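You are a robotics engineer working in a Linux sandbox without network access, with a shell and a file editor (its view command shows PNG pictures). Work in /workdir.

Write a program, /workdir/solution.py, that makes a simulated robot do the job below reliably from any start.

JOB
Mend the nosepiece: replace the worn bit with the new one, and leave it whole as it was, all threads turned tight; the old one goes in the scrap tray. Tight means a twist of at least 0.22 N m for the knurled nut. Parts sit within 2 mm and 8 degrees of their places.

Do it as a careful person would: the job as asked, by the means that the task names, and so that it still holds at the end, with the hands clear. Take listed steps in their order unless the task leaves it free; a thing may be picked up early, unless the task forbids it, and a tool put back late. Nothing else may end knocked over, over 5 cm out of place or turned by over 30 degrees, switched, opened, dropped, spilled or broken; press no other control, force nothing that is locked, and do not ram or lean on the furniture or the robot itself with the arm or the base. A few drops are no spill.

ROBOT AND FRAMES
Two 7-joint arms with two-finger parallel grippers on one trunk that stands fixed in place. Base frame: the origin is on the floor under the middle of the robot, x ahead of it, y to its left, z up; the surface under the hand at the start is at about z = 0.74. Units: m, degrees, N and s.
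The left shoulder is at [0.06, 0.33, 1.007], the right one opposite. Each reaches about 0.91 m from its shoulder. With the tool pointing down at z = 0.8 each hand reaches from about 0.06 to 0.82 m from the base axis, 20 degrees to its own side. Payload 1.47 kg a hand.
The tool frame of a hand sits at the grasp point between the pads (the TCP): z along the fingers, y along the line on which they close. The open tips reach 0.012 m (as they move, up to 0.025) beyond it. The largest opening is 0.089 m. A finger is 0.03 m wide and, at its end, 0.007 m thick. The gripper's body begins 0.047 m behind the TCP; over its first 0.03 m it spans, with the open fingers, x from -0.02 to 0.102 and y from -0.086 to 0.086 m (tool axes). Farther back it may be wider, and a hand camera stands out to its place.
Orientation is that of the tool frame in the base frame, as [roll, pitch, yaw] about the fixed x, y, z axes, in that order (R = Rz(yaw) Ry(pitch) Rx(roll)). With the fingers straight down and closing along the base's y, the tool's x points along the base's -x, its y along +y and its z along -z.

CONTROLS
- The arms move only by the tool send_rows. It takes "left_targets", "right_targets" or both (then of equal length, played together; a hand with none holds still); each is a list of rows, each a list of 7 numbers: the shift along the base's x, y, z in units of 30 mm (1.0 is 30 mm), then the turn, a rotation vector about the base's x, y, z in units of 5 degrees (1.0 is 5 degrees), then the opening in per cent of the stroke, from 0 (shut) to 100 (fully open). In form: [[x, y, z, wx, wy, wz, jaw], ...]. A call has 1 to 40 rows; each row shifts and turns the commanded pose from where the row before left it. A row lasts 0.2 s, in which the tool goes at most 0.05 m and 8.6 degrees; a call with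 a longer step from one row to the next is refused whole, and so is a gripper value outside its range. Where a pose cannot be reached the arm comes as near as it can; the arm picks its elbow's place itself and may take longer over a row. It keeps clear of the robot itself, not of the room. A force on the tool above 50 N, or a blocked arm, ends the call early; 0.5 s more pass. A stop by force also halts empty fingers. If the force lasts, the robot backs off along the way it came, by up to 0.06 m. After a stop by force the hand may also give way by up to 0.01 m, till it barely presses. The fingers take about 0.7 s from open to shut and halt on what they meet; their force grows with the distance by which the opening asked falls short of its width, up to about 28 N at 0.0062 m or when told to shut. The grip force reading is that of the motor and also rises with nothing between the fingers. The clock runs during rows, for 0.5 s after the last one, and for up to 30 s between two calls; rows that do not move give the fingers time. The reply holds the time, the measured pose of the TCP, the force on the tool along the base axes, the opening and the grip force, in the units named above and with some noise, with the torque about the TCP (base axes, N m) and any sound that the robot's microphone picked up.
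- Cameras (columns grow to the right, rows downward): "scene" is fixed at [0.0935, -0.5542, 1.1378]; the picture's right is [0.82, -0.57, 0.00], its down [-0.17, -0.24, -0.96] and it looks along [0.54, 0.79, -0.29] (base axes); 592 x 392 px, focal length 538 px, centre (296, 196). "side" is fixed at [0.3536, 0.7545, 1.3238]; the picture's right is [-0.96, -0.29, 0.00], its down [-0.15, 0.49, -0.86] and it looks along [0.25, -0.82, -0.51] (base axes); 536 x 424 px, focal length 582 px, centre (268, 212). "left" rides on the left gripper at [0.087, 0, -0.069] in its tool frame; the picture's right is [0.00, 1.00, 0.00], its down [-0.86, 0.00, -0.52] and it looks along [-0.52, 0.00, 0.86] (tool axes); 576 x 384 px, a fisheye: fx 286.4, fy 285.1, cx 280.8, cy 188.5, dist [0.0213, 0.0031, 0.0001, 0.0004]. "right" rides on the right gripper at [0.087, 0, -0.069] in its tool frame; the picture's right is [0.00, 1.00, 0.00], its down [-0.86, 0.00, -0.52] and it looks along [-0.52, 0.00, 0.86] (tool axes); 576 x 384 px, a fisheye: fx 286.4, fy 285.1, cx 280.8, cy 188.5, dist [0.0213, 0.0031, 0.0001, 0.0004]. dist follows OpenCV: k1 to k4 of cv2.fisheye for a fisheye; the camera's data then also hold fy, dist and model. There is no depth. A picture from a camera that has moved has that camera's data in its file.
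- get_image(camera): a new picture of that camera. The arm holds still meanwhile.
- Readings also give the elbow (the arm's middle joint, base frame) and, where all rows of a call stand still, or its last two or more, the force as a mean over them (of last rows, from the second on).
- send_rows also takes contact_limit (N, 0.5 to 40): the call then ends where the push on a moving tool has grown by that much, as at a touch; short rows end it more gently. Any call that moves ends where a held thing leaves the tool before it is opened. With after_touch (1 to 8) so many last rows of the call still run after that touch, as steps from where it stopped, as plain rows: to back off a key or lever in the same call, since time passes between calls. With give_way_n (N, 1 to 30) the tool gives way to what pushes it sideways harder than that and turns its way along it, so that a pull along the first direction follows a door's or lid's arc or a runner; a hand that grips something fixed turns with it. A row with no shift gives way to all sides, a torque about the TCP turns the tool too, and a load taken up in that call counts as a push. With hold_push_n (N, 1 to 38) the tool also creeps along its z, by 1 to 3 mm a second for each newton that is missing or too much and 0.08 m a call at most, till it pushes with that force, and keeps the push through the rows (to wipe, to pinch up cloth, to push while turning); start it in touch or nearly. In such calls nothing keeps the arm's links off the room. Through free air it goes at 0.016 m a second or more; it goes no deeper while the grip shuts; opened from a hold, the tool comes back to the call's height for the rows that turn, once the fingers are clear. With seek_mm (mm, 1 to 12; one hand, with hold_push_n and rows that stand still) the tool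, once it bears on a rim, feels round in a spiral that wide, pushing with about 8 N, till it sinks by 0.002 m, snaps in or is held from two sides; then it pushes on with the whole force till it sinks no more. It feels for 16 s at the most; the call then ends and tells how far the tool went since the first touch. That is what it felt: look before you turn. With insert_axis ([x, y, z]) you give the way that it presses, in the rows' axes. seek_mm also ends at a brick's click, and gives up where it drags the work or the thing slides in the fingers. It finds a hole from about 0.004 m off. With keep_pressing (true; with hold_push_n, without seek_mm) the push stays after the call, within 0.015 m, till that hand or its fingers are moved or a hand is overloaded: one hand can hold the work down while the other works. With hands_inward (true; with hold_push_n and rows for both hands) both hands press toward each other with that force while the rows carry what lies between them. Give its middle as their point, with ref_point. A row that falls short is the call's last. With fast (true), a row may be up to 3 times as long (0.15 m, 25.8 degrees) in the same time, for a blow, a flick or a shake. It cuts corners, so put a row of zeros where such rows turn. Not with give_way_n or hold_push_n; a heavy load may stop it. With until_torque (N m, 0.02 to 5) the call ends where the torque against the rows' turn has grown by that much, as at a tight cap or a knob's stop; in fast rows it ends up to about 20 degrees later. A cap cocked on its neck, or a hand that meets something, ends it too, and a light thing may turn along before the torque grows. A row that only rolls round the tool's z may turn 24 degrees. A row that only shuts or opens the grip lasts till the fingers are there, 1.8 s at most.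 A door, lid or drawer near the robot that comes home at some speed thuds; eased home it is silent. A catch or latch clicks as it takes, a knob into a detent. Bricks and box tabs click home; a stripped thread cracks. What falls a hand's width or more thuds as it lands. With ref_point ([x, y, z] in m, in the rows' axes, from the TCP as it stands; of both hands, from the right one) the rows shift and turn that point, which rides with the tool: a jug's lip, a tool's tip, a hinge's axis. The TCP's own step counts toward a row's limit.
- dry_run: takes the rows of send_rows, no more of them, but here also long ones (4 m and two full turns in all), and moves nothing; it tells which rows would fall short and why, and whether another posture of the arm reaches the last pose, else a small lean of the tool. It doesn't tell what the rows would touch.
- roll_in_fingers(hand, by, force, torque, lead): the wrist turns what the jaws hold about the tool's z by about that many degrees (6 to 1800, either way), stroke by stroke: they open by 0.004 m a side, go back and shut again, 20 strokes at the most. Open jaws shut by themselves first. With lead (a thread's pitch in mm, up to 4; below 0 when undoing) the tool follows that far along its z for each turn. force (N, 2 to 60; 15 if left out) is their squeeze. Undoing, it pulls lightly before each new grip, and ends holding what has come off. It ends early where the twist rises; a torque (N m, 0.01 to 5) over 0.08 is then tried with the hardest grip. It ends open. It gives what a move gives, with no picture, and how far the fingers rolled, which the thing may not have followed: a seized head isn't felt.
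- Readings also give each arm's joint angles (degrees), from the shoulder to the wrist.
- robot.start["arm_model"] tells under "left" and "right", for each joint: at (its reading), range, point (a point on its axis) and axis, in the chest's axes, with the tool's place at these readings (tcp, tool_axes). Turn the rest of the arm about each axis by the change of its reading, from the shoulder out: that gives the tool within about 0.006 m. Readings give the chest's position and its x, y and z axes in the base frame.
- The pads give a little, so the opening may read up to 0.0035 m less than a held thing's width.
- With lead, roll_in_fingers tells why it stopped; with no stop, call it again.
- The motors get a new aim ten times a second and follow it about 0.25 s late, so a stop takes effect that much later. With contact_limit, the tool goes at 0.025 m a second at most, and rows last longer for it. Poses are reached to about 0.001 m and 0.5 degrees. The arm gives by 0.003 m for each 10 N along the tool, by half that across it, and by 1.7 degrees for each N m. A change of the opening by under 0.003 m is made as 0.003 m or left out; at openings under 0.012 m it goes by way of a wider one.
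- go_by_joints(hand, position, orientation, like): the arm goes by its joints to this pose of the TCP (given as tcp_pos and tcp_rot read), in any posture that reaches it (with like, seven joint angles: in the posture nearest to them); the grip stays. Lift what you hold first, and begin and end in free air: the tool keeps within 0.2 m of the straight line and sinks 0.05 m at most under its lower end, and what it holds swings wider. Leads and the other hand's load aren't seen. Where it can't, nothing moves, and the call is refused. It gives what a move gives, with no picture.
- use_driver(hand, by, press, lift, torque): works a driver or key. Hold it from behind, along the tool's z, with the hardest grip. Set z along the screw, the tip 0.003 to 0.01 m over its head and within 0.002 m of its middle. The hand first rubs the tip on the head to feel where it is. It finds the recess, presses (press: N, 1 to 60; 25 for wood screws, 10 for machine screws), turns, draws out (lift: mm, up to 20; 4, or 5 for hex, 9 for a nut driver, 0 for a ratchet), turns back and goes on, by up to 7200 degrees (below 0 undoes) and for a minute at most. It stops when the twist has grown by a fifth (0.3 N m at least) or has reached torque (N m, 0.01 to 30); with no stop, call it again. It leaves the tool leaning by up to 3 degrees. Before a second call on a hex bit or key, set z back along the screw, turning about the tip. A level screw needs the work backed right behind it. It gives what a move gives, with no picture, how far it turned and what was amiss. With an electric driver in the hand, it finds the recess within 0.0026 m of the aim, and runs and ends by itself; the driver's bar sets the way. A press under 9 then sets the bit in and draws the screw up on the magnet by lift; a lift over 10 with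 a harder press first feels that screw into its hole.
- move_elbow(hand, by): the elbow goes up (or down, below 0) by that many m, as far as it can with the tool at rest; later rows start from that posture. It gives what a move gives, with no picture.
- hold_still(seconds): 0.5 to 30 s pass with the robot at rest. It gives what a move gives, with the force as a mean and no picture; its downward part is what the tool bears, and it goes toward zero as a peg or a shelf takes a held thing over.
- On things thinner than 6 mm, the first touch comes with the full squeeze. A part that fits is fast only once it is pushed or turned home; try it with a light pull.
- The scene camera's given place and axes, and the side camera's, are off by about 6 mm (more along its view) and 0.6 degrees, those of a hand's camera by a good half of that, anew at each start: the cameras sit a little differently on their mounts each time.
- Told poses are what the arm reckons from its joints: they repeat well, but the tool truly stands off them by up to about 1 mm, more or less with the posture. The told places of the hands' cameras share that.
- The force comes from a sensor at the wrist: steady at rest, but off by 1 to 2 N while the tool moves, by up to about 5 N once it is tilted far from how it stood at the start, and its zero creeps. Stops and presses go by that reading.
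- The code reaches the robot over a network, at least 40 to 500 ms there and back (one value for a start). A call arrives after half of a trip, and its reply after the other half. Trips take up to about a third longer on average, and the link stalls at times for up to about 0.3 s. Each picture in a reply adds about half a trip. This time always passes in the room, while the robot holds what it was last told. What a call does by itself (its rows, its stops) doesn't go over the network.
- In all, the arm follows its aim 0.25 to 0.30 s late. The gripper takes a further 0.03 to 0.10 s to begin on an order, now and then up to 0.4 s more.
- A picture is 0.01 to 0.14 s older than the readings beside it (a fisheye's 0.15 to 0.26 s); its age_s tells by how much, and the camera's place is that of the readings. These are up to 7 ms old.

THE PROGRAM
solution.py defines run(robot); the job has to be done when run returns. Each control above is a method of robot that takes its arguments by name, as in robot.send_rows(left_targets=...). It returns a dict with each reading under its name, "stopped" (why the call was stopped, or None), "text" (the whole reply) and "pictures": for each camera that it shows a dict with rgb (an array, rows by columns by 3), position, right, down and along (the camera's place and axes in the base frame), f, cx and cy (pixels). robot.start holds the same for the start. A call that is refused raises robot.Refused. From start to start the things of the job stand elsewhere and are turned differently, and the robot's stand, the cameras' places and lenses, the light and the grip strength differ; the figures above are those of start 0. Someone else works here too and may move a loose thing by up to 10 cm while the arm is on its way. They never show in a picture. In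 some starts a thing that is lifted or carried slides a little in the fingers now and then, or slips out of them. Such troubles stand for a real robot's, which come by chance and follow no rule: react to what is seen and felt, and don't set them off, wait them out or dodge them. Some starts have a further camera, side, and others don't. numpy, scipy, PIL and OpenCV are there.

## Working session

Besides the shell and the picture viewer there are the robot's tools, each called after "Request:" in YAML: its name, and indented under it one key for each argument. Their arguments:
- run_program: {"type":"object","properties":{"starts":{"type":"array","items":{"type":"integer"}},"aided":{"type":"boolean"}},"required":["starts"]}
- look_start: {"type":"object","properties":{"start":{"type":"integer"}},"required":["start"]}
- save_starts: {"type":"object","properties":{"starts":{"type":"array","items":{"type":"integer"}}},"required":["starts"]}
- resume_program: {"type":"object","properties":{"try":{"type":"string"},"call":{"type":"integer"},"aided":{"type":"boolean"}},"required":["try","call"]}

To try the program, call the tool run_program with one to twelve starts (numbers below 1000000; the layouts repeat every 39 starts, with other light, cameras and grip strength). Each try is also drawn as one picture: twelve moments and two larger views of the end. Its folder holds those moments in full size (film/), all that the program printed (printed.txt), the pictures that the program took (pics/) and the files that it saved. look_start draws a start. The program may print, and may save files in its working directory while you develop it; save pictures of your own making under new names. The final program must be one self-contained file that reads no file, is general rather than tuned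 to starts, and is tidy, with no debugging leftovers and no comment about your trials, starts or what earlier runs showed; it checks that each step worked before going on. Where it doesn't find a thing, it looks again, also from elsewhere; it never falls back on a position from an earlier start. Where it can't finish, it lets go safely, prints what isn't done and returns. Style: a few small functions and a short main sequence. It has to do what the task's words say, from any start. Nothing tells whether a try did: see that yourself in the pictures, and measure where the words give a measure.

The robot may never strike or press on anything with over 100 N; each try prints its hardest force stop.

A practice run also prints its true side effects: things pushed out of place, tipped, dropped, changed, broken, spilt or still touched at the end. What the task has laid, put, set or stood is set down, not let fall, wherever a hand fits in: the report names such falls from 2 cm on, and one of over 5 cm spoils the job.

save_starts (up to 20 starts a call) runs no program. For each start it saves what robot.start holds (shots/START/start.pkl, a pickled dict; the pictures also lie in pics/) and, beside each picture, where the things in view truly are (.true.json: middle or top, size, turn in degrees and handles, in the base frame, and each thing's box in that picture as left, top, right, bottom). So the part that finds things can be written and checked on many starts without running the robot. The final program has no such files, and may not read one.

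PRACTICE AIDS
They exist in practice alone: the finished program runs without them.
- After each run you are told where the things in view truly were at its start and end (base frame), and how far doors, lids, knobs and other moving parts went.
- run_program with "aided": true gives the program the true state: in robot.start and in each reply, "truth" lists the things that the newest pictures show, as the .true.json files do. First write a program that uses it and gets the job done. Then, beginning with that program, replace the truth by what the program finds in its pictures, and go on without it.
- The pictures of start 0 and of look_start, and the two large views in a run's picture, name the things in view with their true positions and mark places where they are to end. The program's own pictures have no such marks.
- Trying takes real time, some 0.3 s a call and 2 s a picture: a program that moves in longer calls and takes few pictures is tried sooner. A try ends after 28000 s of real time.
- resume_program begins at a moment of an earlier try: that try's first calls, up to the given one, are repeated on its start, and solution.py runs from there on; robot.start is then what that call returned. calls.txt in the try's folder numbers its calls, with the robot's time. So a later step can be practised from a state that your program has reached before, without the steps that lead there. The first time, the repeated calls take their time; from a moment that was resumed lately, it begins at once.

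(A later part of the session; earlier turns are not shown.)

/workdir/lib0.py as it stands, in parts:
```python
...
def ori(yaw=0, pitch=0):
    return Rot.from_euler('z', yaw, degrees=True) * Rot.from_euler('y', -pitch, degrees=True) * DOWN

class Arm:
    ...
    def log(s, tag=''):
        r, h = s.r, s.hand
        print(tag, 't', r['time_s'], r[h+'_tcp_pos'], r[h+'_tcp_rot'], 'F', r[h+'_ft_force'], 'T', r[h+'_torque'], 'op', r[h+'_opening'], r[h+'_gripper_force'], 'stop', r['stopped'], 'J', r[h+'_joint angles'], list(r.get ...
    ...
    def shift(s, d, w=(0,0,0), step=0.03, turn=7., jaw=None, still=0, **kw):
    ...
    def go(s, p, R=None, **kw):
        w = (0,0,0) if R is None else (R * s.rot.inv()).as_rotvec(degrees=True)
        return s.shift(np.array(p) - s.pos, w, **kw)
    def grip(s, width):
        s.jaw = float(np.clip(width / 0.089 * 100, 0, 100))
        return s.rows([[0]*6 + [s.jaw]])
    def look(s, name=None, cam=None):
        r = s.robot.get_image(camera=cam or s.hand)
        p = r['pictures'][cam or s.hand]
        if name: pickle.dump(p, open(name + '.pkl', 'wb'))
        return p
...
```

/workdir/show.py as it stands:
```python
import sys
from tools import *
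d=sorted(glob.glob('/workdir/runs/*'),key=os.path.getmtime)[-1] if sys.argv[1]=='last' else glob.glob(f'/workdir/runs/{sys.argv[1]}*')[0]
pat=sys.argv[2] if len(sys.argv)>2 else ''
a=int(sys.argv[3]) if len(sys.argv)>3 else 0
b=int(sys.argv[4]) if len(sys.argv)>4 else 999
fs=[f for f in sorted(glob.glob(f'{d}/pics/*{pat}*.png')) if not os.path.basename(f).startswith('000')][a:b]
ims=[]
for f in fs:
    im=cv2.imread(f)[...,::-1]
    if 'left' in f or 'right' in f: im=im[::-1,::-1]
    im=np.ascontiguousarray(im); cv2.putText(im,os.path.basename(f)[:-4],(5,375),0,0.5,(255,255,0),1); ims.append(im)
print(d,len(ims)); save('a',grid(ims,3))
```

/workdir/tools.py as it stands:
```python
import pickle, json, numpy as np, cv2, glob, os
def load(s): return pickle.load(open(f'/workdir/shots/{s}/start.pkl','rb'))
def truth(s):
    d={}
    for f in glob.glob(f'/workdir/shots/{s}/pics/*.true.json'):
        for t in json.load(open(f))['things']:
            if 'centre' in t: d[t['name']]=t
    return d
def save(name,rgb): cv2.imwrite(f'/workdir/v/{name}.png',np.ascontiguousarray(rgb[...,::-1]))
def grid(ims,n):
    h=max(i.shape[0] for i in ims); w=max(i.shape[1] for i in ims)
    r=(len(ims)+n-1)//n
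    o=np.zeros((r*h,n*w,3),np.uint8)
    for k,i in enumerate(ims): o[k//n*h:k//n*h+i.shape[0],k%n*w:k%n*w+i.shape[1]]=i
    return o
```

View /workdir/v/a.png

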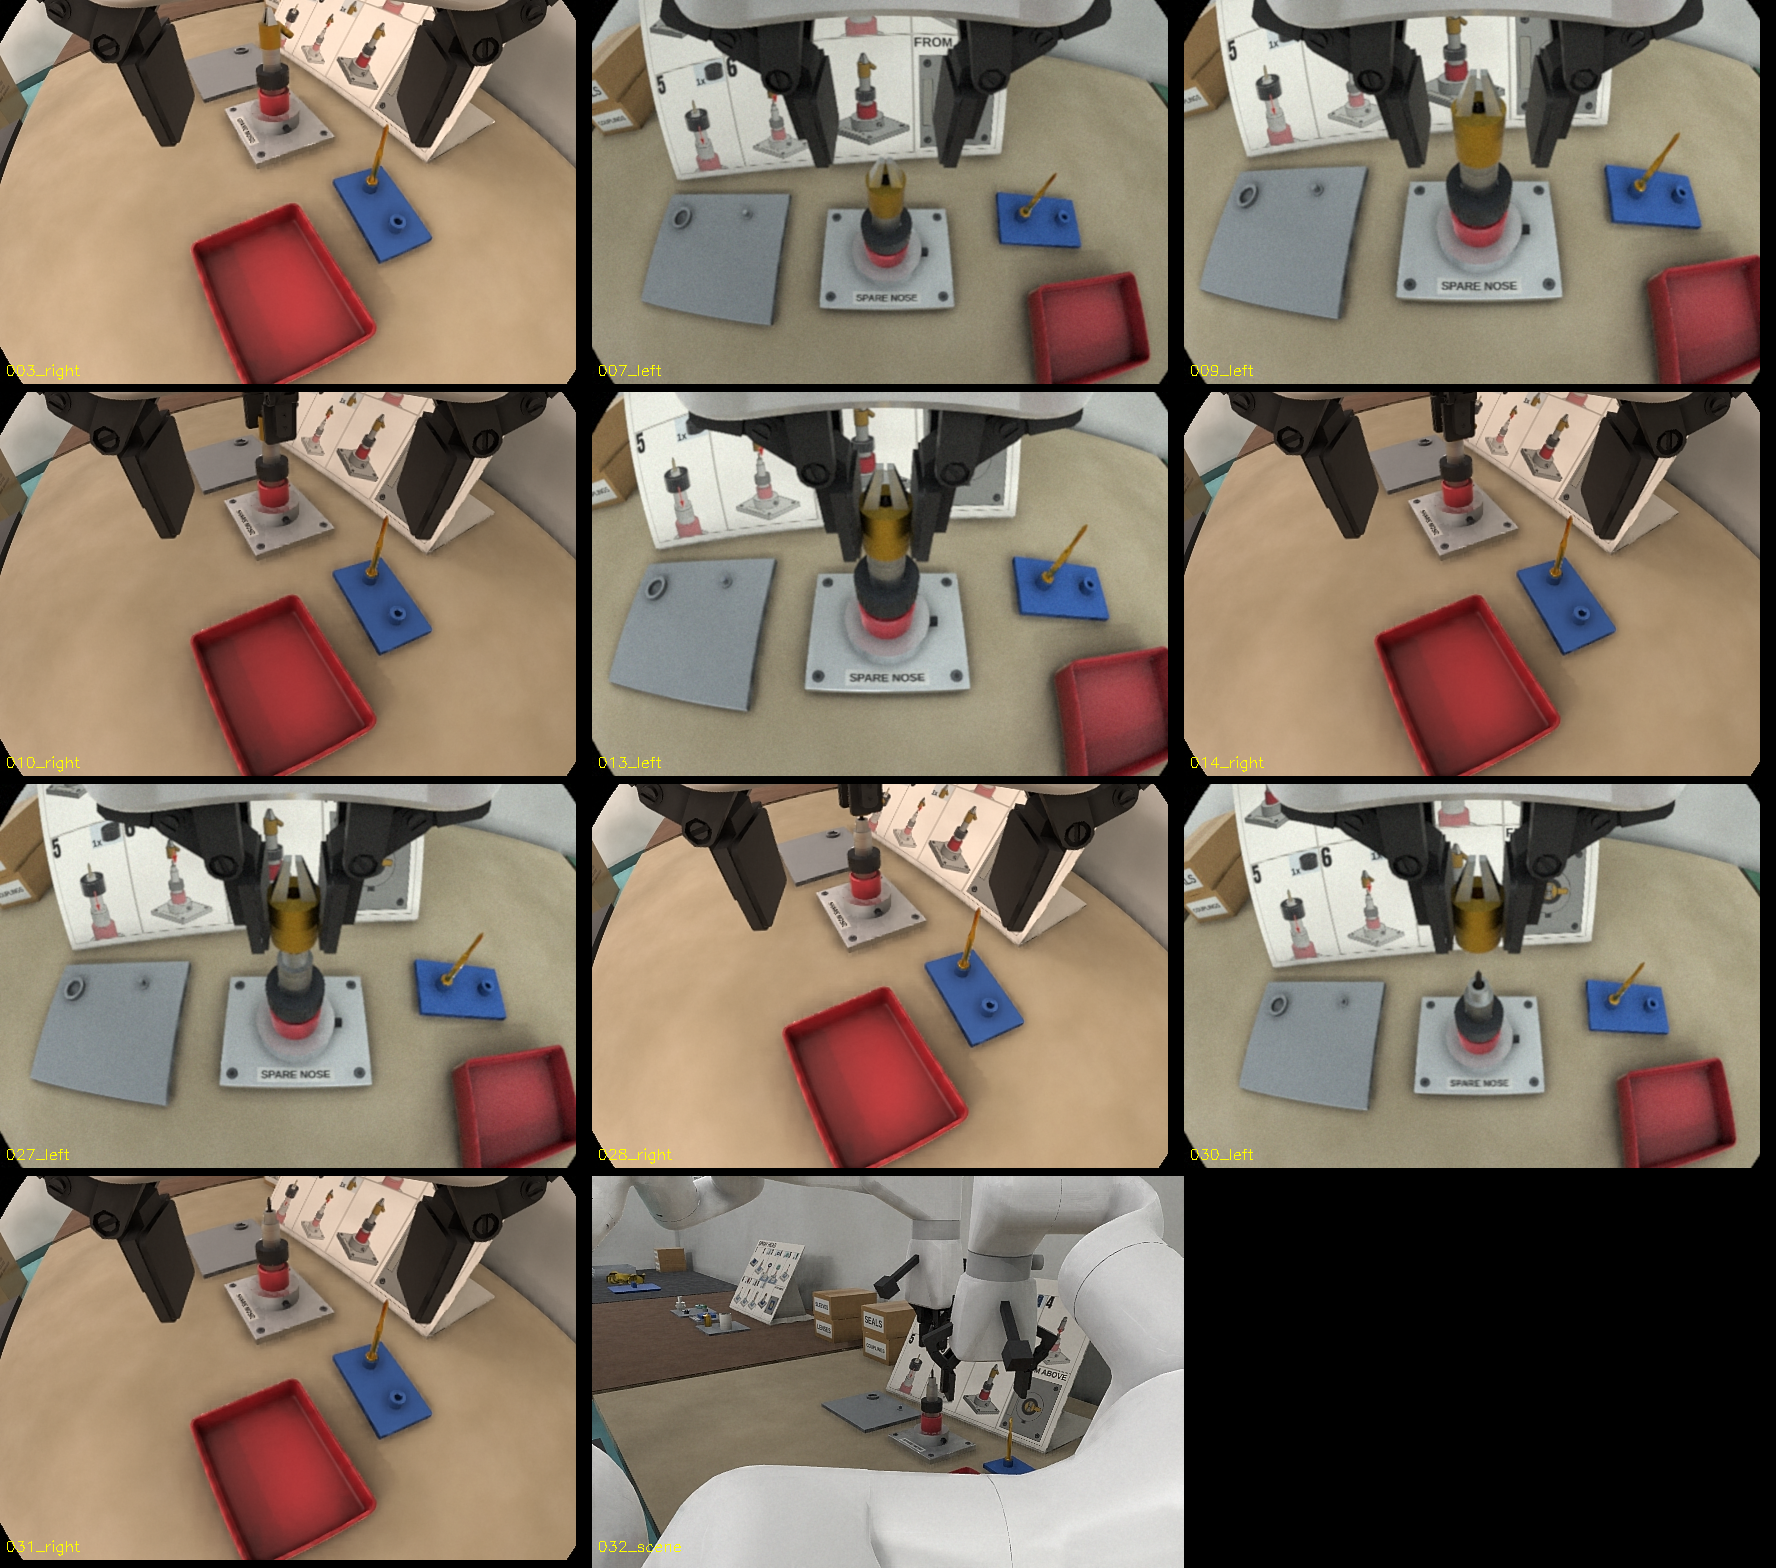

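```bash
cd /workdir; cat >> lib0.py <<'E'
def tr(r, skip=('scrap tray', 'leaflet', 'kitting board', 'new bit')):
    for t in r.get('truth', []):
        if t['name'] not in skip: print('   ', *[v for k, v in t.items() if k != 'box'])
def extra(r):
    print('   >>', [l for l in r['text'].split('\n') if not l.startswith(('left_', 'right_', 'chest', 'time_s', 'truth'))], [l for l in r['text'].split('\n') if 'mean' in l])
E
cat lib0.py > solution.py; cat >> solution.py <<'E'
def run(robot):
    L = Arm(robot, 'left'); Rr = Arm(robot, 'right'); L.jaw = 0
    X, Y = 0.633, 0.105
    L.go([0.595, 0.245, 0.94])
    L.go([0.595, 0.245, 0.79])
    L.shift([0,0,-0.03], contact_limit=3, step=0.003); tr(L.look() and L.r); 
    L.grip(0.04); L.shift([0,0,0.17]); tr(robot.get_image(camera='left'))
    L.go([X, Y, 0.94], jaw=55)
    L.go([X, Y, 0.835], contact_limit=6); L.look(); Rr.look()
    for i in range(6):
        L.r = robot.roll_in_fingers(hand='left', by=-180, force=30, torque=1.0, lead=-1.5); L.log('roll'); extra(L.r); tr(robot.get_image(camera='right'))
    L.look()
E
```

```text
(no output)
```

Request:
resume_program:
  try: "003_start0"
  call: 25
  aided: true

```text
start 0: the program ran to its end; ended at 175 s after 24 calls; force stops 0; side effects: none; picture: runs/004_start0/film.png
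truly, at the start (base frame, m): new bit middle [0.672, -0.038, 0.789], turned -97.0 degrees; guide tube middle [0.633, 0.105, 0.835], turned -90.0 degrees; knurled nut middle [0.633, 0.105, 0.814], turned -90.0 degrees; jaw head middle [0.641, 0.105, 0.872], turned -90.0 degrees; scrap tray top [0.543, -0.095, 0.744], turned -90.0 degrees; scrap tray middle [0.543, -0.095, 0.754], turned -90.0 degrees
truly, at the end (base frame, m): new bit middle [0.672, -0.038, 0.789], turned -97.0 degrees; guide tube middle [0.633, 0.105, 0.835], turned -90.0 degrees; knurled nut middle [0.633, 0.105, 0.818], turned -91.0 degrees; jaw head middle [0.602, 0.245, 0.769], turned -90.0 degrees; worn bit middle [0.633, 0.105, 0.837], turned -90.0 degrees; scrap tray top [0.543, -0.095, 0.744], turned -90.0 degrees; scrap tray middle [0.543, -0.095, 0.754], turned -90.0 degrees; kitting board middle [0.669, -0.063, 0.749], turned -97.0 degrees; kitting board middle [0.633, 0.295, 0.748], turned -90.0 degrees; leaflet middle [0.841, 0.182, 0.873], turned -85.0 degrees
 [0.6336, 0.1058, 0.839] [178.8, 0.0, 0.1] F [0.0, -0.1, 0.0] T [0.02, 0.0, 0.0] op 0.0543 0.0 stop None J [156.8, -57.5, -114.1, 85.9, -53.1, 71.3, 49.6] []
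   >> ['fingers rolled: -180.0', 'strokes: 3'] ['left_mean force: [0.1, -0.13, -0.07]', 'right_mean force: [0.42, 0.31, -0.2]']
    guide tube [0.633, 0.105, 0.835] [0.025, 0.025, 0.054] -90.0 0 [0.808, 0.862]
    knurled nut [0.633, 0.105, 0.816] [0.036, 0.036, 0.018] 89.0 0 [0.807, 0.825]
    jaw head [0.602, 0.245, 0.769] [0.022, 0.038, 0.043] -90.0 0 [0.748, 0.791]
    worn bit [0.633, 0.105, 0.837] [0.011, 0.011, 0.082] -90.0 0 [0.796, 0.878]
roll t 126.7 [0.6338, 0.1057, 0.8398] [179.0, -0.1, 0.2] F [-0.2, -0.3, -0.2] T [0.03, -0.03, -0.01] op 0.0543 0.0 stop None J [156.0, -59.6, -111.5, 85.5, -56.0, 73.2, 50.8] []
   >> ['fingers rolled: -180.0', 'strokes: 3'] ['left_mean force: [-0.13, -0.16, -0.18]', 'right_mean force: [0.22, 0.08, -0.26]']
    guide tube [0.633, 0.105, 0.835] [0.025, 0.025, 0.054] -90.0 0 [0.808, 0.862]
    knurled nut [0.633, 0.105, 0.817] [0.036, 0.036, 0.018] -91.0 0 [0.808, 0.826]
    jaw head [0.602, 0.245, 0.769] [0.022, 0.038, 0.043] -90.0 0 [0.748, 0.791]
    worn bit [0.633, 0.105, 0.837] [0.011, 0.011, 0.082] -90.0 0 [0.796, 0.878]
roll t 150.6 [0.6335, 0.1056, 0.8403] [179.0, -0.1, 0.2] F [0.1, -0.1, -0.2] T [0.02, 0.01, 0.0] op 0.0543 0.0 stop None J [155.4, -60.7, -110.0, 85.5, -57.5, 74.1, 51.4] []
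   >> ['fingers rolled: -180.0', 'strokes: 3'] ['left_mean force: [0.0, -0.03, -0.11]', 'right_mean force: [0.42, 0.03, -0.45]']
    guide tube [0.633, 0.105, 0.835] [0.025, 0.025, 0.054] -90.0 0 [0.808, 0.862]
    knurled nut [0.633, 0.105, 0.818] [0.036, 0.036, 0.018] 89.0 0 [0.809, 0.827]
    jaw head [0.602, 0.245, 0.769] [0.022, 0.038, 0.043] -90.0 0 [0.748, 0.791]
    worn bit [0.633, 0.105, 0.837] [0.011, 0.011, 0.082] -90.0 0 [0.796, 0.878]
roll t 174.5 [0.6339, 0.1057, 0.8407] [178.8, -0.2, 0.4] F [0.0, 0.1, -0.3] T [0.0, 0.02, 0.0] op 0.0543 0.0 stop None J [155.0, -61.3, -109.1, 85.6, -58.2, 74.4, 51.8] []
   >> ['fingers rolled: -180.0', 'strokes: 3'] ['left_mean force: [-0.01, -0.01, -0.23]', 'right_mean force: [0.41, -0.07, -0.41]']
    guide tube [0.633, 0.105, 0.835] [0.025, 0.025, 0.054] -90.0 0 [0.808, 0.862]
    knurled nut [0.633, 0.105, 0.818] [0.036, 0.036, 0.018] -91.0 0 [0.809, 0.827]
    jaw head [0.602, 0.245, 0.769] [0.022, 0.038, 0.043] -90.0 0 [0.748, 0.791]
    worn bit [0.633, 0.105, 0.837] [0.011, 0.011, 0.082] -90.0 0 [0.796, 0.878]
```

```bash
cd /workdir; cut -c1-200 runs/004_start0/printed.txt | head -44; python3 show.py last;  cat runs/004_start0/calls.txt | tail -25| tr '\n' ';'
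```

```text
rows t 30.4 [0.5954, 0.2451, 0.9399] [179.8, -0.2, -180.0] F [0.0, 0.5, -0.3] T [-0.06, 0.0, 0.0] op 0.022 28.0 stop None J [131.2, -35.7, -107.4, 100.3, -36.0, 71.8, -146.9] []
rows t 32.1 [0.595, 0.2445, 0.7895] [179.9, -0.2, -180.0] F [-0.1, -0.2, -0.1] T [0.03, -0.02, 0.0] op 0.022 28.3 stop None J [138.2, -46.7, -120.8, 107.8, -49.2, 55.9, -139.6] []
rows t 34.0 [0.595, 0.2454, 0.7774] [179.9, -0.2, -180.0] F [0.1, 0.4, 0.4] T [-0.04, -0.01, 0.0] op 0.022 27.7 stop stopped in row 6 (left hand): the force on the tool changed by as much as was asked
    guide tube [0.633, 0.105, 0.835] [0.025, 0.025, 0.054] -90.0 0 [0.808, 0.862]
    knurled nut [0.633, 0.105, 0.814] [0.036, 0.036, 0.018] -90.0 0 [0.805, 0.823]
    jaw head [0.602, 0.245, 0.769] [0.022, 0.038, 0.043] -90.0 0 [0.748, 0.791]
rows t 35.3 [0.595, 0.2453, 0.7774] [179.9, -0.2, -180.0] F [0.0, 0.0, 0.1] T [0.01, 0.0, 0.0] op 0.04 0.1 stop None J [138.8, -48.0, -121.8, 107.8, -50.7, 55.0, -138.9] []
rows t 37.3 [0.5946, 0.2445, 0.9475] [179.9, -0.2, -180.0] F [0.0, 0.2, 0.3] T [-0.03, 0.01, -0.01] op 0.04 0.0 stop None J [130.5, -35.6, -106.2, 99.8, -35.9, 72.8, -147.0] []
    guide tube [0.633, 0.105, 0.835] [0.025, 0.025, 0.054] -90.0 0 [0.808, 0.862]
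    knurled nut [0.633, 0.105, 0.814] [0.036, 0.036, 0.018] -90.0 0 [0.805, 0.823]
    jaw head [0.602, 0.245, 0.769] [0.022, 0.038, 0.043] -90.0 0 [0.748, 0.791]
    worn bit [0.633, 0.105, 0.837] [0.011, 0.011, 0.082] -90.0 0 [0.796, 0.878]
rows t 39.1 [0.6339, 0.1064, 0.939] [179.8, -0.3, -179.9] F [0.2, 0.0, -0.2] T [0.01, 0.04, 0.0] op 0.0493 0.1 stop None J [161.3, -46.8, -117.1, 77.8, -41.2, 80.1, -136.4] []
rows t 44.0 [0.6323, 0.1041, 0.8353] [179.9, -0.2, -180.0] F [0.0, 0.1, 0.2] T [-0.01, 0.01, 0.0] op 0.0493 0.1 stop None J [160.9, -53.2, -121.3, 85.8, -47.4, 68.5, -132.5] []
roll t 55.4 [0.6343, 0.1062, 0.8377] [179.8, 0.0, -0.1] F [0.0, 0.1, 0.0] T [-0.01, 0.0, 0.0] op 0.0543 0.1 stop None J [171.8, -42.8, -140.8, 87.5, -29.4, 60.3, 38.2] []
   >> ['fingers rolled: -180.0', 'strokes: 2'] ['left_mean force: [0.02, 0.06, 0.07]', 'right_mean force: [0.4, 0.43, -0.13]']
    guide tube [0.633, 0.105, 0.835] [0.025, 0.025, 0.054] -90.0 0 [0.808, 0.862]
    knurled nut [0.633, 0.105, 0.815] [0.036, 0.036, 0.018] 90.0 0 [0.806, 0.824]
    jaw head [0.602, 0.245, 0.769] [0.022, 0.038, 0.043] -90.0 0 [0.748, 0.791]
    worn bit [0.633, 0.105, 0.837] [0.011, 0.011, 0.082] -90.0 0 [0.796, 0.878]
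roll t 78.7 [0.6332, 0.106, 0.8384] [179.0, 0.1, 0.0] F [0.1, 0.0, 0.0] T [-0.01, 0.01, 0.0] op 0.0539 0.0 stop None J [159.1, -53.9, -119.3, 86.3, -48.1, 68.4, 47.5] []
   >> ['fingers rolled: -180.0', 'strokes: 3'] ['left_mean force: [0.19, -0.1, 0.07]', 'right_mean force: [0.49, 0.35, -0.01]']
    guide tube [0.633, 0.105, 0.835] [0.025, 0.025, 0.054] -90.0 0 [0.808, 0.862]
    knurled nut [0.633, 0.105, 0.815] [0.036, 0.036, 0.018] -90.0 0 [0.806, 0.824]
    jaw head [0.602, 0.245, 0.769] [0.022, 0.038, 0.043] -90.0 0 [0.748, 0.791]
    worn bit [0.633, 0.105, 0.837] [0.011, 0.011, 0.082] -90.0 0 [0.796, 0.878]
roll t 102.5 [0.6336, 0.1058, 0.839] [178.8, 0.0, 0.1] F [0.0, -0.1, 0.0] T [0.02, 0.0, 0.0] op 0.0543 0.0 stop None J [156.8, -57.5, -114.1, 85.9, -53.1, 71.3, 49.6] []
   >> ['fingers rolled: -180.0', 'strokes: 3'] ['left_mean force: [0.1, -0.13, -0.07]', 'right_mean force: [0.42, 0.31, -0.2]']
    guide tube [0.633, 0.105, 0.835] [0.025, 0.025, 0.054] -90.0 0 [0.808, 0.862]
    knurled nut [0.633, 0.105, 0.816] [0.036, 0.036, 0.018] 89.0 0 [0.807, 0.825]
    jaw head [0.602, 0.245, 0.769] [0.022, 0.038, 0.043] -90.0 0 [0.748, 0.791]
    worn bit [0.633, 0.105, 0.837] [0.011, 0.011, 0.082] -90.0 0 [0.796, 0.878]
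roll t 126.7 [0.6338, 0.1057, 0.8398] [179.0, -0.1, 0.2] F [-0.2, -0.3, -0.2] T [0.03, -0.03, -0.01] op 0.0543 0.0 stop None J [156.0, -59.6, -111.5, 85.5, -56.0, 73.2, 50.8] []
   >> ['fingers rolled: -180.0', 'strokes: 3'] ['left_mean force: [-0.13, -0.16, -0.18]', 'right_mean force: [0.22, 0.08, -0.26]']
    guide tube [0.633, 0.105, 0.835] [0.025, 0.025, 0.054] -90.0 0 [0.808, 0.862]
    knurled nut [0.633, 0.105, 0.817] [0.036, 0.036, 0.018] -91.0 0 [0.808, 0.826]
    jaw head [0.602, 0.245, 0.769] [0.022, 0.038, 0.043] -90.0 0 [0.748, 0.791]
    worn bit [0.633, 0.105, 0.837] [0.011, 0.011, 0.082] -90.0 0 [0.796, 0.878]
roll t 150.6 [0.6335, 0.1056, 0.8403] [179.0, -0.1, 0.2] F [0.1, -0.1, -0.2] T [0.02, 0.01, 0.0] op 0.0543 0.0 stop None J [155.4, -60.7, -110.0, 85.5, -57.5, 74.1, 51.4] []
   >> ['fingers rolled: -180.0', 'strokes: 3'] ['left_mean force: [0.0, -0.03, -0.11]', 'right_mean force: [0.42, 0.03, -0.45]']
    guide tube [0.633, 0.105, 0.835] [0.025, 0.025, 0.054] -90.0 0 [0.808, 0.862]
    knurled nut [0.633, 0.105, 0.818] [0.036, 0.036, 0.018] 89.0 0 [0.809, 0.827]
    jaw head [0.602, 0.245, 0.769] [0.022, 0.038, 0.043] -90.0 0 [0.748, 0.791]
    worn bit [0.633, 0.105, 0.837] [0.011, 0.011, 0.082] -90.0 0 [0.796, 0.878]
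/workdir/runs/004_start0 11
25 28.6 s send_rows;26 30.4 s send_rows;27 32.1 s send_rows;28 34.0 s send_rows;29 34.1 s get_image;30 35.3 s send_rows;31 37.3 s send_rows;32 37.4 s get_image;33 39.1 s send_rows;34 44.0 s send_rows;35 44.1 s get_image;36 44.2 s get_image;37 55.4 s roll_in_fingers;38 55.7 s get_image;39 78.7 s roll_in_fingers;40 78.8 s get_image;41 102.5 s roll_in_fingers;42 102.6 s get_image;43 126.7 s roll_in_fingers;44 126.8 s get_image;45 150.6 s roll_in_fingers;46 150.7 s get_image;47 174.5 s roll_in_fingers;48 174.6 s get_image;49 174.8 s get_image;
```

View /workdir/v/a.png

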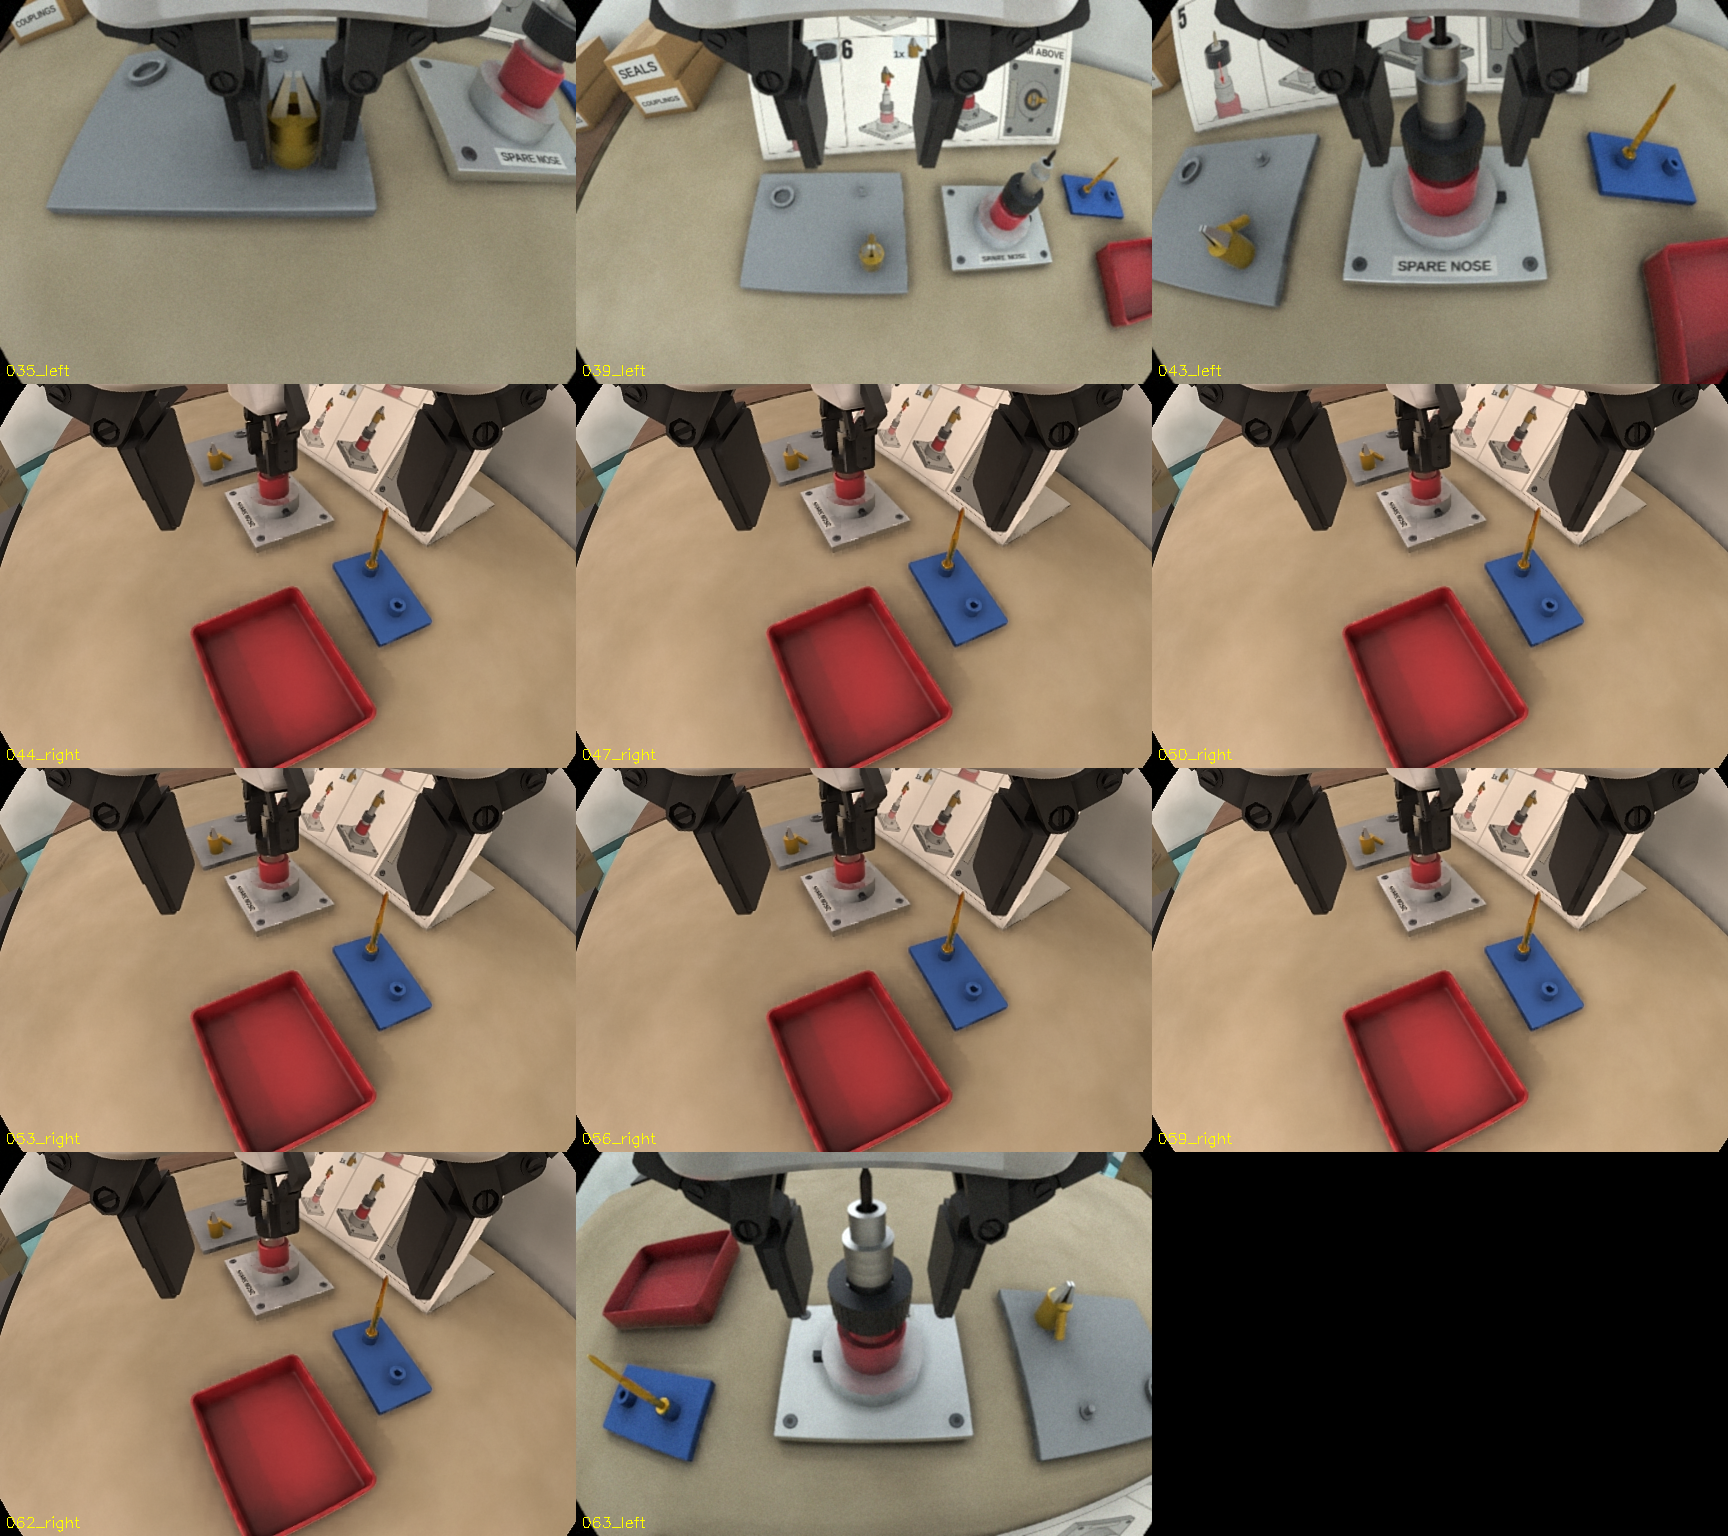

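```bash
cd /workdir; cat lib0.py > solution.py; cat >> solution.py <<'E'
def run(robot):
    L = Arm(robot, 'left'); Rr = Arm(robot, 'right'); L.jaw = 60
    X, Y = 0.633, 0.105
    for i in range(8):
        L.r = robot.roll_in_fingers(hand='left', by=-180, force=30, torque=1.0, lead=-1.5); L.log('roll'); extra(L.r); tr(robot.get_image(camera='right'), skip=('scrap tray', 'leaflet', 'kitting board', 'new bit','jaw head'))
        if L.r['left_opening'] < 0.04: break
    L.look()
E
```

```text
(no output)
```

Request:
resume_program:
  try: "004_start0"
  call: 47
  aided: true

```text
start 0: the program ran to its end; ended at 371 s after 17 calls; force stops 0; side effects: none; picture: runs/005_start0/film.png
truly, at the start (base frame, m): new bit middle [0.672, -0.038, 0.789], turned -97.0 degrees; guide tube middle [0.633, 0.105, 0.835], turned -90.0 degrees; knurled nut middle [0.633, 0.105, 0.814], turned -90.0 degrees; jaw head middle [0.641, 0.105, 0.872], turned -90.0 degrees; scrap tray top [0.543, -0.095, 0.744], turned -90.0 degrees; scrap tray middle [0.543, -0.095, 0.754], turned -90.0 degrees
truly, at the end (base frame, m): new bit middle [0.672, -0.038, 0.789], turned -97.0 degrees; guide tube middle [0.633, 0.105, 0.835], turned -90.0 degrees; knurled nut middle [0.633, 0.105, 0.818], turned 32.0 degrees; jaw head middle [0.602, 0.245, 0.769], turned -90.0 degrees; worn bit middle [0.633, 0.105, 0.837], turned -90.0 degrees; scrap tray top [0.543, -0.095, 0.744], turned -90.0 degrees; scrap tray middle [0.543, -0.095, 0.754], turned -90.0 degrees; kitting board middle [0.669, -0.063, 0.749], turned -97.0 degrees; leaflet middle [0.841, 0.182, 0.873], turned -85.0 degrees; kitting board middle [0.633, 0.295, 0.748], turned -90.0 degrees
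.105, 0.835] [0.025, 0.025, 0.054] -90.0 0 [0.808, 0.862]
    knurled nut [0.633, 0.105, 0.818] [0.036, 0.036, 0.018] 32.0 0 [0.809, 0.827]
roll t 272.5 [0.6336, 0.1057, 0.8429] [179.1, -0.4, -3.8] F [0.0, -0.2, -0.2] T [0.02, 0.0, -0.01] op 0.0539 0.0 stop None J [154.7, -62.1, -107.8, 85.4, -59.5, 75.6, 48.1] []
   >> ['fingers rolled: -180.0', 'strokes: 3'] ['left_mean force: [-0.29, -0.12, -0.23]', 'right_mean force: [0.42, -0.4, -0.18]']
    guide tube [0.633, 0.105, 0.835] [0.025, 0.025, 0.054] -90.0 0 [0.808, 0.862]
    knurled nut [0.633, 0.105, 0.818] [0.036, 0.036, 0.018] 32.0 0 [0.809, 0.827]
roll t 297.1 [0.6333, 0.1056, 0.8435] [179.1, -0.3, -5.4] F [-0.2, 0.0, -0.1] T [0.0, -0.03, 0.0] op 0.0539 0.1 stop None J [154.8, -62.2, -107.6, 85.2, -59.5, 76.0, 46.6] []
   >> ['fingers rolled: -180.0', 'strokes: 3'] ['left_mean force: [-0.19, -0.08, -0.19]', 'right_mean force: [0.82, -0.25, 0.15]']
    guide tube [0.633, 0.105, 0.835] [0.025, 0.025, 0.054] -90.0 0 [0.808, 0.862]
    knurled nut [0.633, 0.105, 0.818] [0.036, 0.036, 0.018] 32.0 0 [0.809, 0.827]
roll t 321.6 [0.6337, 0.1055, 0.8439] [179.3, -0.5, -6.5] F [-0.1, -0.3, 0.1] T [0.04, -0.02, 0.0] op 0.0537 0.0 stop None J [154.8, -62.1, -107.6, 85.3, -59.8, 76.0, 45.6] []
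   >> ['fingers rolled: -180.0', 'strokes: 3'] ['left_mean force: [-0.14, -0.32, -0.01]', 'right_mean force: [0.38, -0.45, -0.18]']
    guide tube [0.633, 0.105, 0.835] [0.025, 0.025, 0.054] -90.0 0 [0.808, 0.862]
    knurled nut [0.633, 0.105, 0.818] [0.036, 0.036, 0.018] 32.0 0 [0.809, 0.827]
roll t 346.1 [0.6348, 0.1055, 0.8443] [179.5, -0.4, -7.8] F [-0.4, -0.3, -0.1] T [0.04, -0.06, -0.01] op 0.0537 0.1 stop None J [155.2, -62.3, -107.6, 84.8, -59.9, 76.4, 44.3] []
   >> ['fingers rolled: -180.0', 'strokes: 3'] ['left_mean force: [-0.39, -0.31, -0.19]', 'right_mean force: [0.5, -0.42, -0.13]']
    guide tube [0.633, 0.105, 0.835] [0.025, 0.025, 0.054] -90.0 0 [0.808, 0.862]
    knurled nut [0.633, 0.105, 0.818] [0.036, 0.036, 0.018] 32.0 0 [0.809, 0.827]
roll t 370.7 [0.6341, 0.1055, 0.8446] [179.6, -0.4, -9.6] F [-0.4, -0.5, 0.0] T [0.07, -0.05, -0.01] op 0.0537 0.0 stop None J [155.1, -62.3, -107.4, 84.9, -60.1, 76.6, 42.6] []
   >> ['fingers rolled: -180.0', 'strokes: 3'] ['left_mean force: [-0.46, -0.54, -0.12]', 'right_mean force: [0.59, -0.13, 0.17]']
    guide tube [0.633, 0.105, 0.835] [0.025, 0.025, 0.054] -90.0 0 [0.808, 0.862]
    knurled nut [0.633, 0.105, 0.818] [0.036, 0.036, 0.018] 32.0 0 [0.809, 0.827]
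```

```bash
cd /workdir; cut -c1-200 runs/005_start0/printed.txt | head -14; python3 show.py last left
```

```text
roll t 198.7 [0.6335, 0.1057, 0.8413] [178.7, 0.0, -0.3] F [0.1, 0.1, 0.0] T [0.0, 0.01, -0.01] op 0.0543 0.1 stop None J [154.9, -61.7, -108.6, 85.4, -58.5, 75.0, 51.2] []
   >> ['fingers rolled: -180.0', 'strokes: 3'] ['left_mean force: [0.04, -0.03, 0.01]', 'right_mean force: [0.47, -0.34, -0.33]']
    guide tube [0.633, 0.105, 0.835] [0.025, 0.025, 0.054] -90.0 0 [0.808, 0.862]
    knurled nut [0.633, 0.105, 0.818] [0.036, 0.036, 0.018] 32.0 0 [0.809, 0.827]
roll t 223.2 [0.6339, 0.1056, 0.8419] [179.0, -0.3, -1.4] F [0.0, -0.1, -0.2] T [0.01, -0.01, 0.0] op 0.0539 0.0 stop None J [154.9, -61.8, -108.4, 85.4, -59.1, 75.2, 50.4] []
   >> ['fingers rolled: -180.0', 'strokes: 3'] ['left_mean force: [0.03, 0.0, -0.12]', 'right_mean force: [0.82, -0.22, -0.28]']
    guide tube [0.633, 0.105, 0.835] [0.025, 0.025, 0.054] -90.0 0 [0.808, 0.862]
    knurled nut [0.633, 0.105, 0.818] [0.036, 0.036, 0.018] 32.0 0 [0.809, 0.827]
roll t 247.9 [0.6354, 0.1055, 0.8423] [179.3, -0.3, -2.7] F [-0.1, -0.2, 0.0] T [0.03, -0.02, -0.01] op 0.0539 0.1 stop None J [155.3, -62.1, -108.2, 84.8, -59.4, 75.8, 49.1] []
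   >> ['fingers rolled: -180.0', 'strokes: 3'] ['left_mean force: [-0.24, -0.09, -0.26]', 'right_mean force: [0.54, 0.01, -0.53]']
    guide tube [0.633, 0.105, 0.835] [0.025, 0.025, 0.054] -90.0 0 [0.808, 0.862]
    knurled nut [0.633, 0.105, 0.818] [0.036, 0.036, 0.018] 32.0 0 [0.809, 0.827]
roll t 272.5 [0.6336, 0.1057, 0.8429] [179.1, -0.4, -3.8] F [0.0, -0.2, -0.2] T [0.02, 0.0, -0.01] op 0.0539 0.0 stop None J [154.7, -62.1, -107.8, 85.4, -59.5, 75.6, 48.1] []
   >> ['fingers rolled: -180.0', 'strokes: 3'] ['left_mean force: [-0.29, -0.12, -0.23]', 'right_mean force: [0.42, -0.4, -0.18]']
/workdir/runs/005_start0 1
```

```bash
cd /workdir; cat lib0.py > solution.py; cat >> solution.py <<'E'
SK=('scrap tray', 'leaflet', 'kitting board', 'new bit','jaw head')
def run(robot):
    L = Arm(robot, 'left'); Rr = Arm(robot, 'right'); L.jaw = 60
    X, Y = 0.633, 0.105
    L.shift([0,0,0],w=[0,0,-170]); L.go([X,Y,0.838], ori(0,0)); L.look()
    L.grip(0); L.look(); tr(L.r, SK)
    for i in range(4):
        L.shift([0,0,0], w=[0,0,6], still=2); tr(L.r, SK)
    for i in range(8):
        L.shift([0,0,0.001], still=2); tr(L.r, SK)
        if L.r['left_ft_force'][2] < -12: break
    L.look()
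E
```

```text
(no output)
```

Request:
resume_program:
  try: "005_start0"
  call: 48
  aided: true

```text
start 0: the program ran to its end; ended at 223 s after 18 calls; force stops 0; side effects: nose nut is still touched; picture: runs/006_start0/film.png
truly, at the start (base frame, m): new bit middle [0.672, -0.038, 0.789], turned -97.0 degrees; guide tube middle [0.633, 0.105, 0.835], turned -90.0 degrees; knurled nut middle [0.633, 0.105, 0.814], turned -90.0 degrees; jaw head middle [0.641, 0.105, 0.872], turned -90.0 degrees; scrap tray top [0.543, -0.095, 0.744], turned -90.0 degrees; scrap tray middle [0.543, -0.095, 0.754], turned -90.0 degrees
truly, at the end (base frame, m): new bit middle [0.672, -0.038, 0.789], turned -97.0 degrees; guide tube middle [0.633, 0.105, 0.835], turned -90.0 degrees; knurled nut middle [0.633, 0.105, 0.826], turned 33.0 degrees; jaw head middle [0.602, 0.245, 0.769], turned -90.0 degrees; worn bit middle [0.633, 0.105, 0.837], turned -90.0 degrees; scrap tray top [0.543, -0.095, 0.744], turned -90.0 degrees; scrap tray middle [0.543, -0.095, 0.754], turned -90.0 degrees; kitting board middle [0.669, -0.063, 0.749], turned -97.0 degrees; leaflet middle [0.841, 0.182, 0.873], turned -85.0 degrees; kitting board middle [0.633, 0.295, 0.748], turned -90.0 degrees
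9.8, 0.0, -156.0] F [0.1, -0.1, -0.7] T [0.02, 0.0, 0.0] op 0.0356 26.4 stop None J [153.5, -72.6, -96.5, 83.7, -71.9, 85.9, -100.5] []
    guide tube [0.633, 0.105, 0.835] [0.025, 0.025, 0.054] -90.0 0 [0.808, 0.862]
    knurled nut [0.633, 0.105, 0.821] [0.036, 0.036, 0.018] 33.0 0 [0.812, 0.83]
    worn bit [0.633, 0.105, 0.837] [0.011, 0.011, 0.082] -90.0 0 [0.796, 0.878]
rows t 217.8 [0.6325, 0.1052, 0.8419] [179.8, 0.0, -156.0] F [0.0, 0.2, -0.4] T [-0.03, 0.01, -0.01] op 0.0356 26.5 stop None J [153.5, -72.5, -96.4, 83.7, -71.8, 86.0, -100.5] []
    guide tube [0.633, 0.105, 0.835] [0.025, 0.025, 0.054] -90.0 0 [0.808, 0.862]
    knurled nut [0.633, 0.105, 0.822] [0.036, 0.036, 0.018] 33.0 0 [0.813, 0.831]
    worn bit [0.633, 0.105, 0.837] [0.011, 0.011, 0.082] -90.0 0 [0.796, 0.878]
rows t 219.1 [0.6327, 0.1054, 0.8427] [179.8, 0.0, -156.0] F [0.0, 0.0, -0.5] T [0.01, -0.01, -0.01] op 0.0356 26.6 stop None J [153.5, -72.4, -96.4, 83.6, -71.8, 86.1, -100.5] []
    guide tube [0.633, 0.105, 0.835] [0.025, 0.025, 0.054] -90.0 0 [0.808, 0.862]
    knurled nut [0.633, 0.105, 0.823] [0.036, 0.036, 0.018] 33.0 0 [0.814, 0.832]
    worn bit [0.633, 0.105, 0.837] [0.011, 0.011, 0.082] -90.0 0 [0.796, 0.878]
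rows t 220.3 [0.6326, 0.1054, 0.8434] [179.8, 0.0, -156.0] F [0.0, -0.1, -0.5] T [0.0, 0.0, -0.01] op 0.0356 25.8 stop None J [153.5, -72.3, -96.3, 83.6, -71.7, 86.1, -100.5] []
    guide tube [0.633, 0.105, 0.835] [0.025, 0.025, 0.054] -90.0 0 [0.808, 0.862]
    knurled nut [0.633, 0.105, 0.824] [0.036, 0.036, 0.018] 33.0 0 [0.815, 0.833]
    worn bit [0.633, 0.105, 0.837] [0.011, 0.011, 0.082] -90.0 0 [0.796, 0.878]
rows t 221.6 [0.6326, 0.1053, 0.8449] [179.8, 0.0, -156.0] F [-0.2, 0.0, -0.6] T [0.01, -0.02, -0.01] op 0.0356 26.4 stop None J [153.5, -72.2, -96.2, 83.5, -71.6, 86.2, -100.6] []
    guide tube [0.633, 0.105, 0.835] [0.025, 0.025, 0.054] -90.0 0 [0.808, 0.862]
    knurled nut [0.633, 0.105, 0.825] [0.036, 0.036, 0.018] 33.0 0 [0.816, 0.834]
    worn bit [0.633, 0.105, 0.837] [0.011, 0.011, 0.082] -90.0 0 [0.796, 0.878]
rows t 222.9 [0.6326, 0.1052, 0.8458] [179.8, 0.0, -156.0] F [-0.1, -0.2, -0.6] T [0.03, -0.01, -0.01] op 0.0356 26.4 stop None J [153.5, -72.2, -96.2, 83.5, -71.5, 86.3, -100.6] []
    guide tube [0.633, 0.105, 0.835] [0.025, 0.025, 0.054] -90.0 0 [0.808, 0.862]
    knurled nut [0.633, 0.105, 0.826] [0.036, 0.036, 0.018] 33.0 0 [0.817, 0.835]
    worn bit [0.633, 0.105, 0.837] [0.011, 0.011, 0.082] -90.0 0 [0.796, 0.878]
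```

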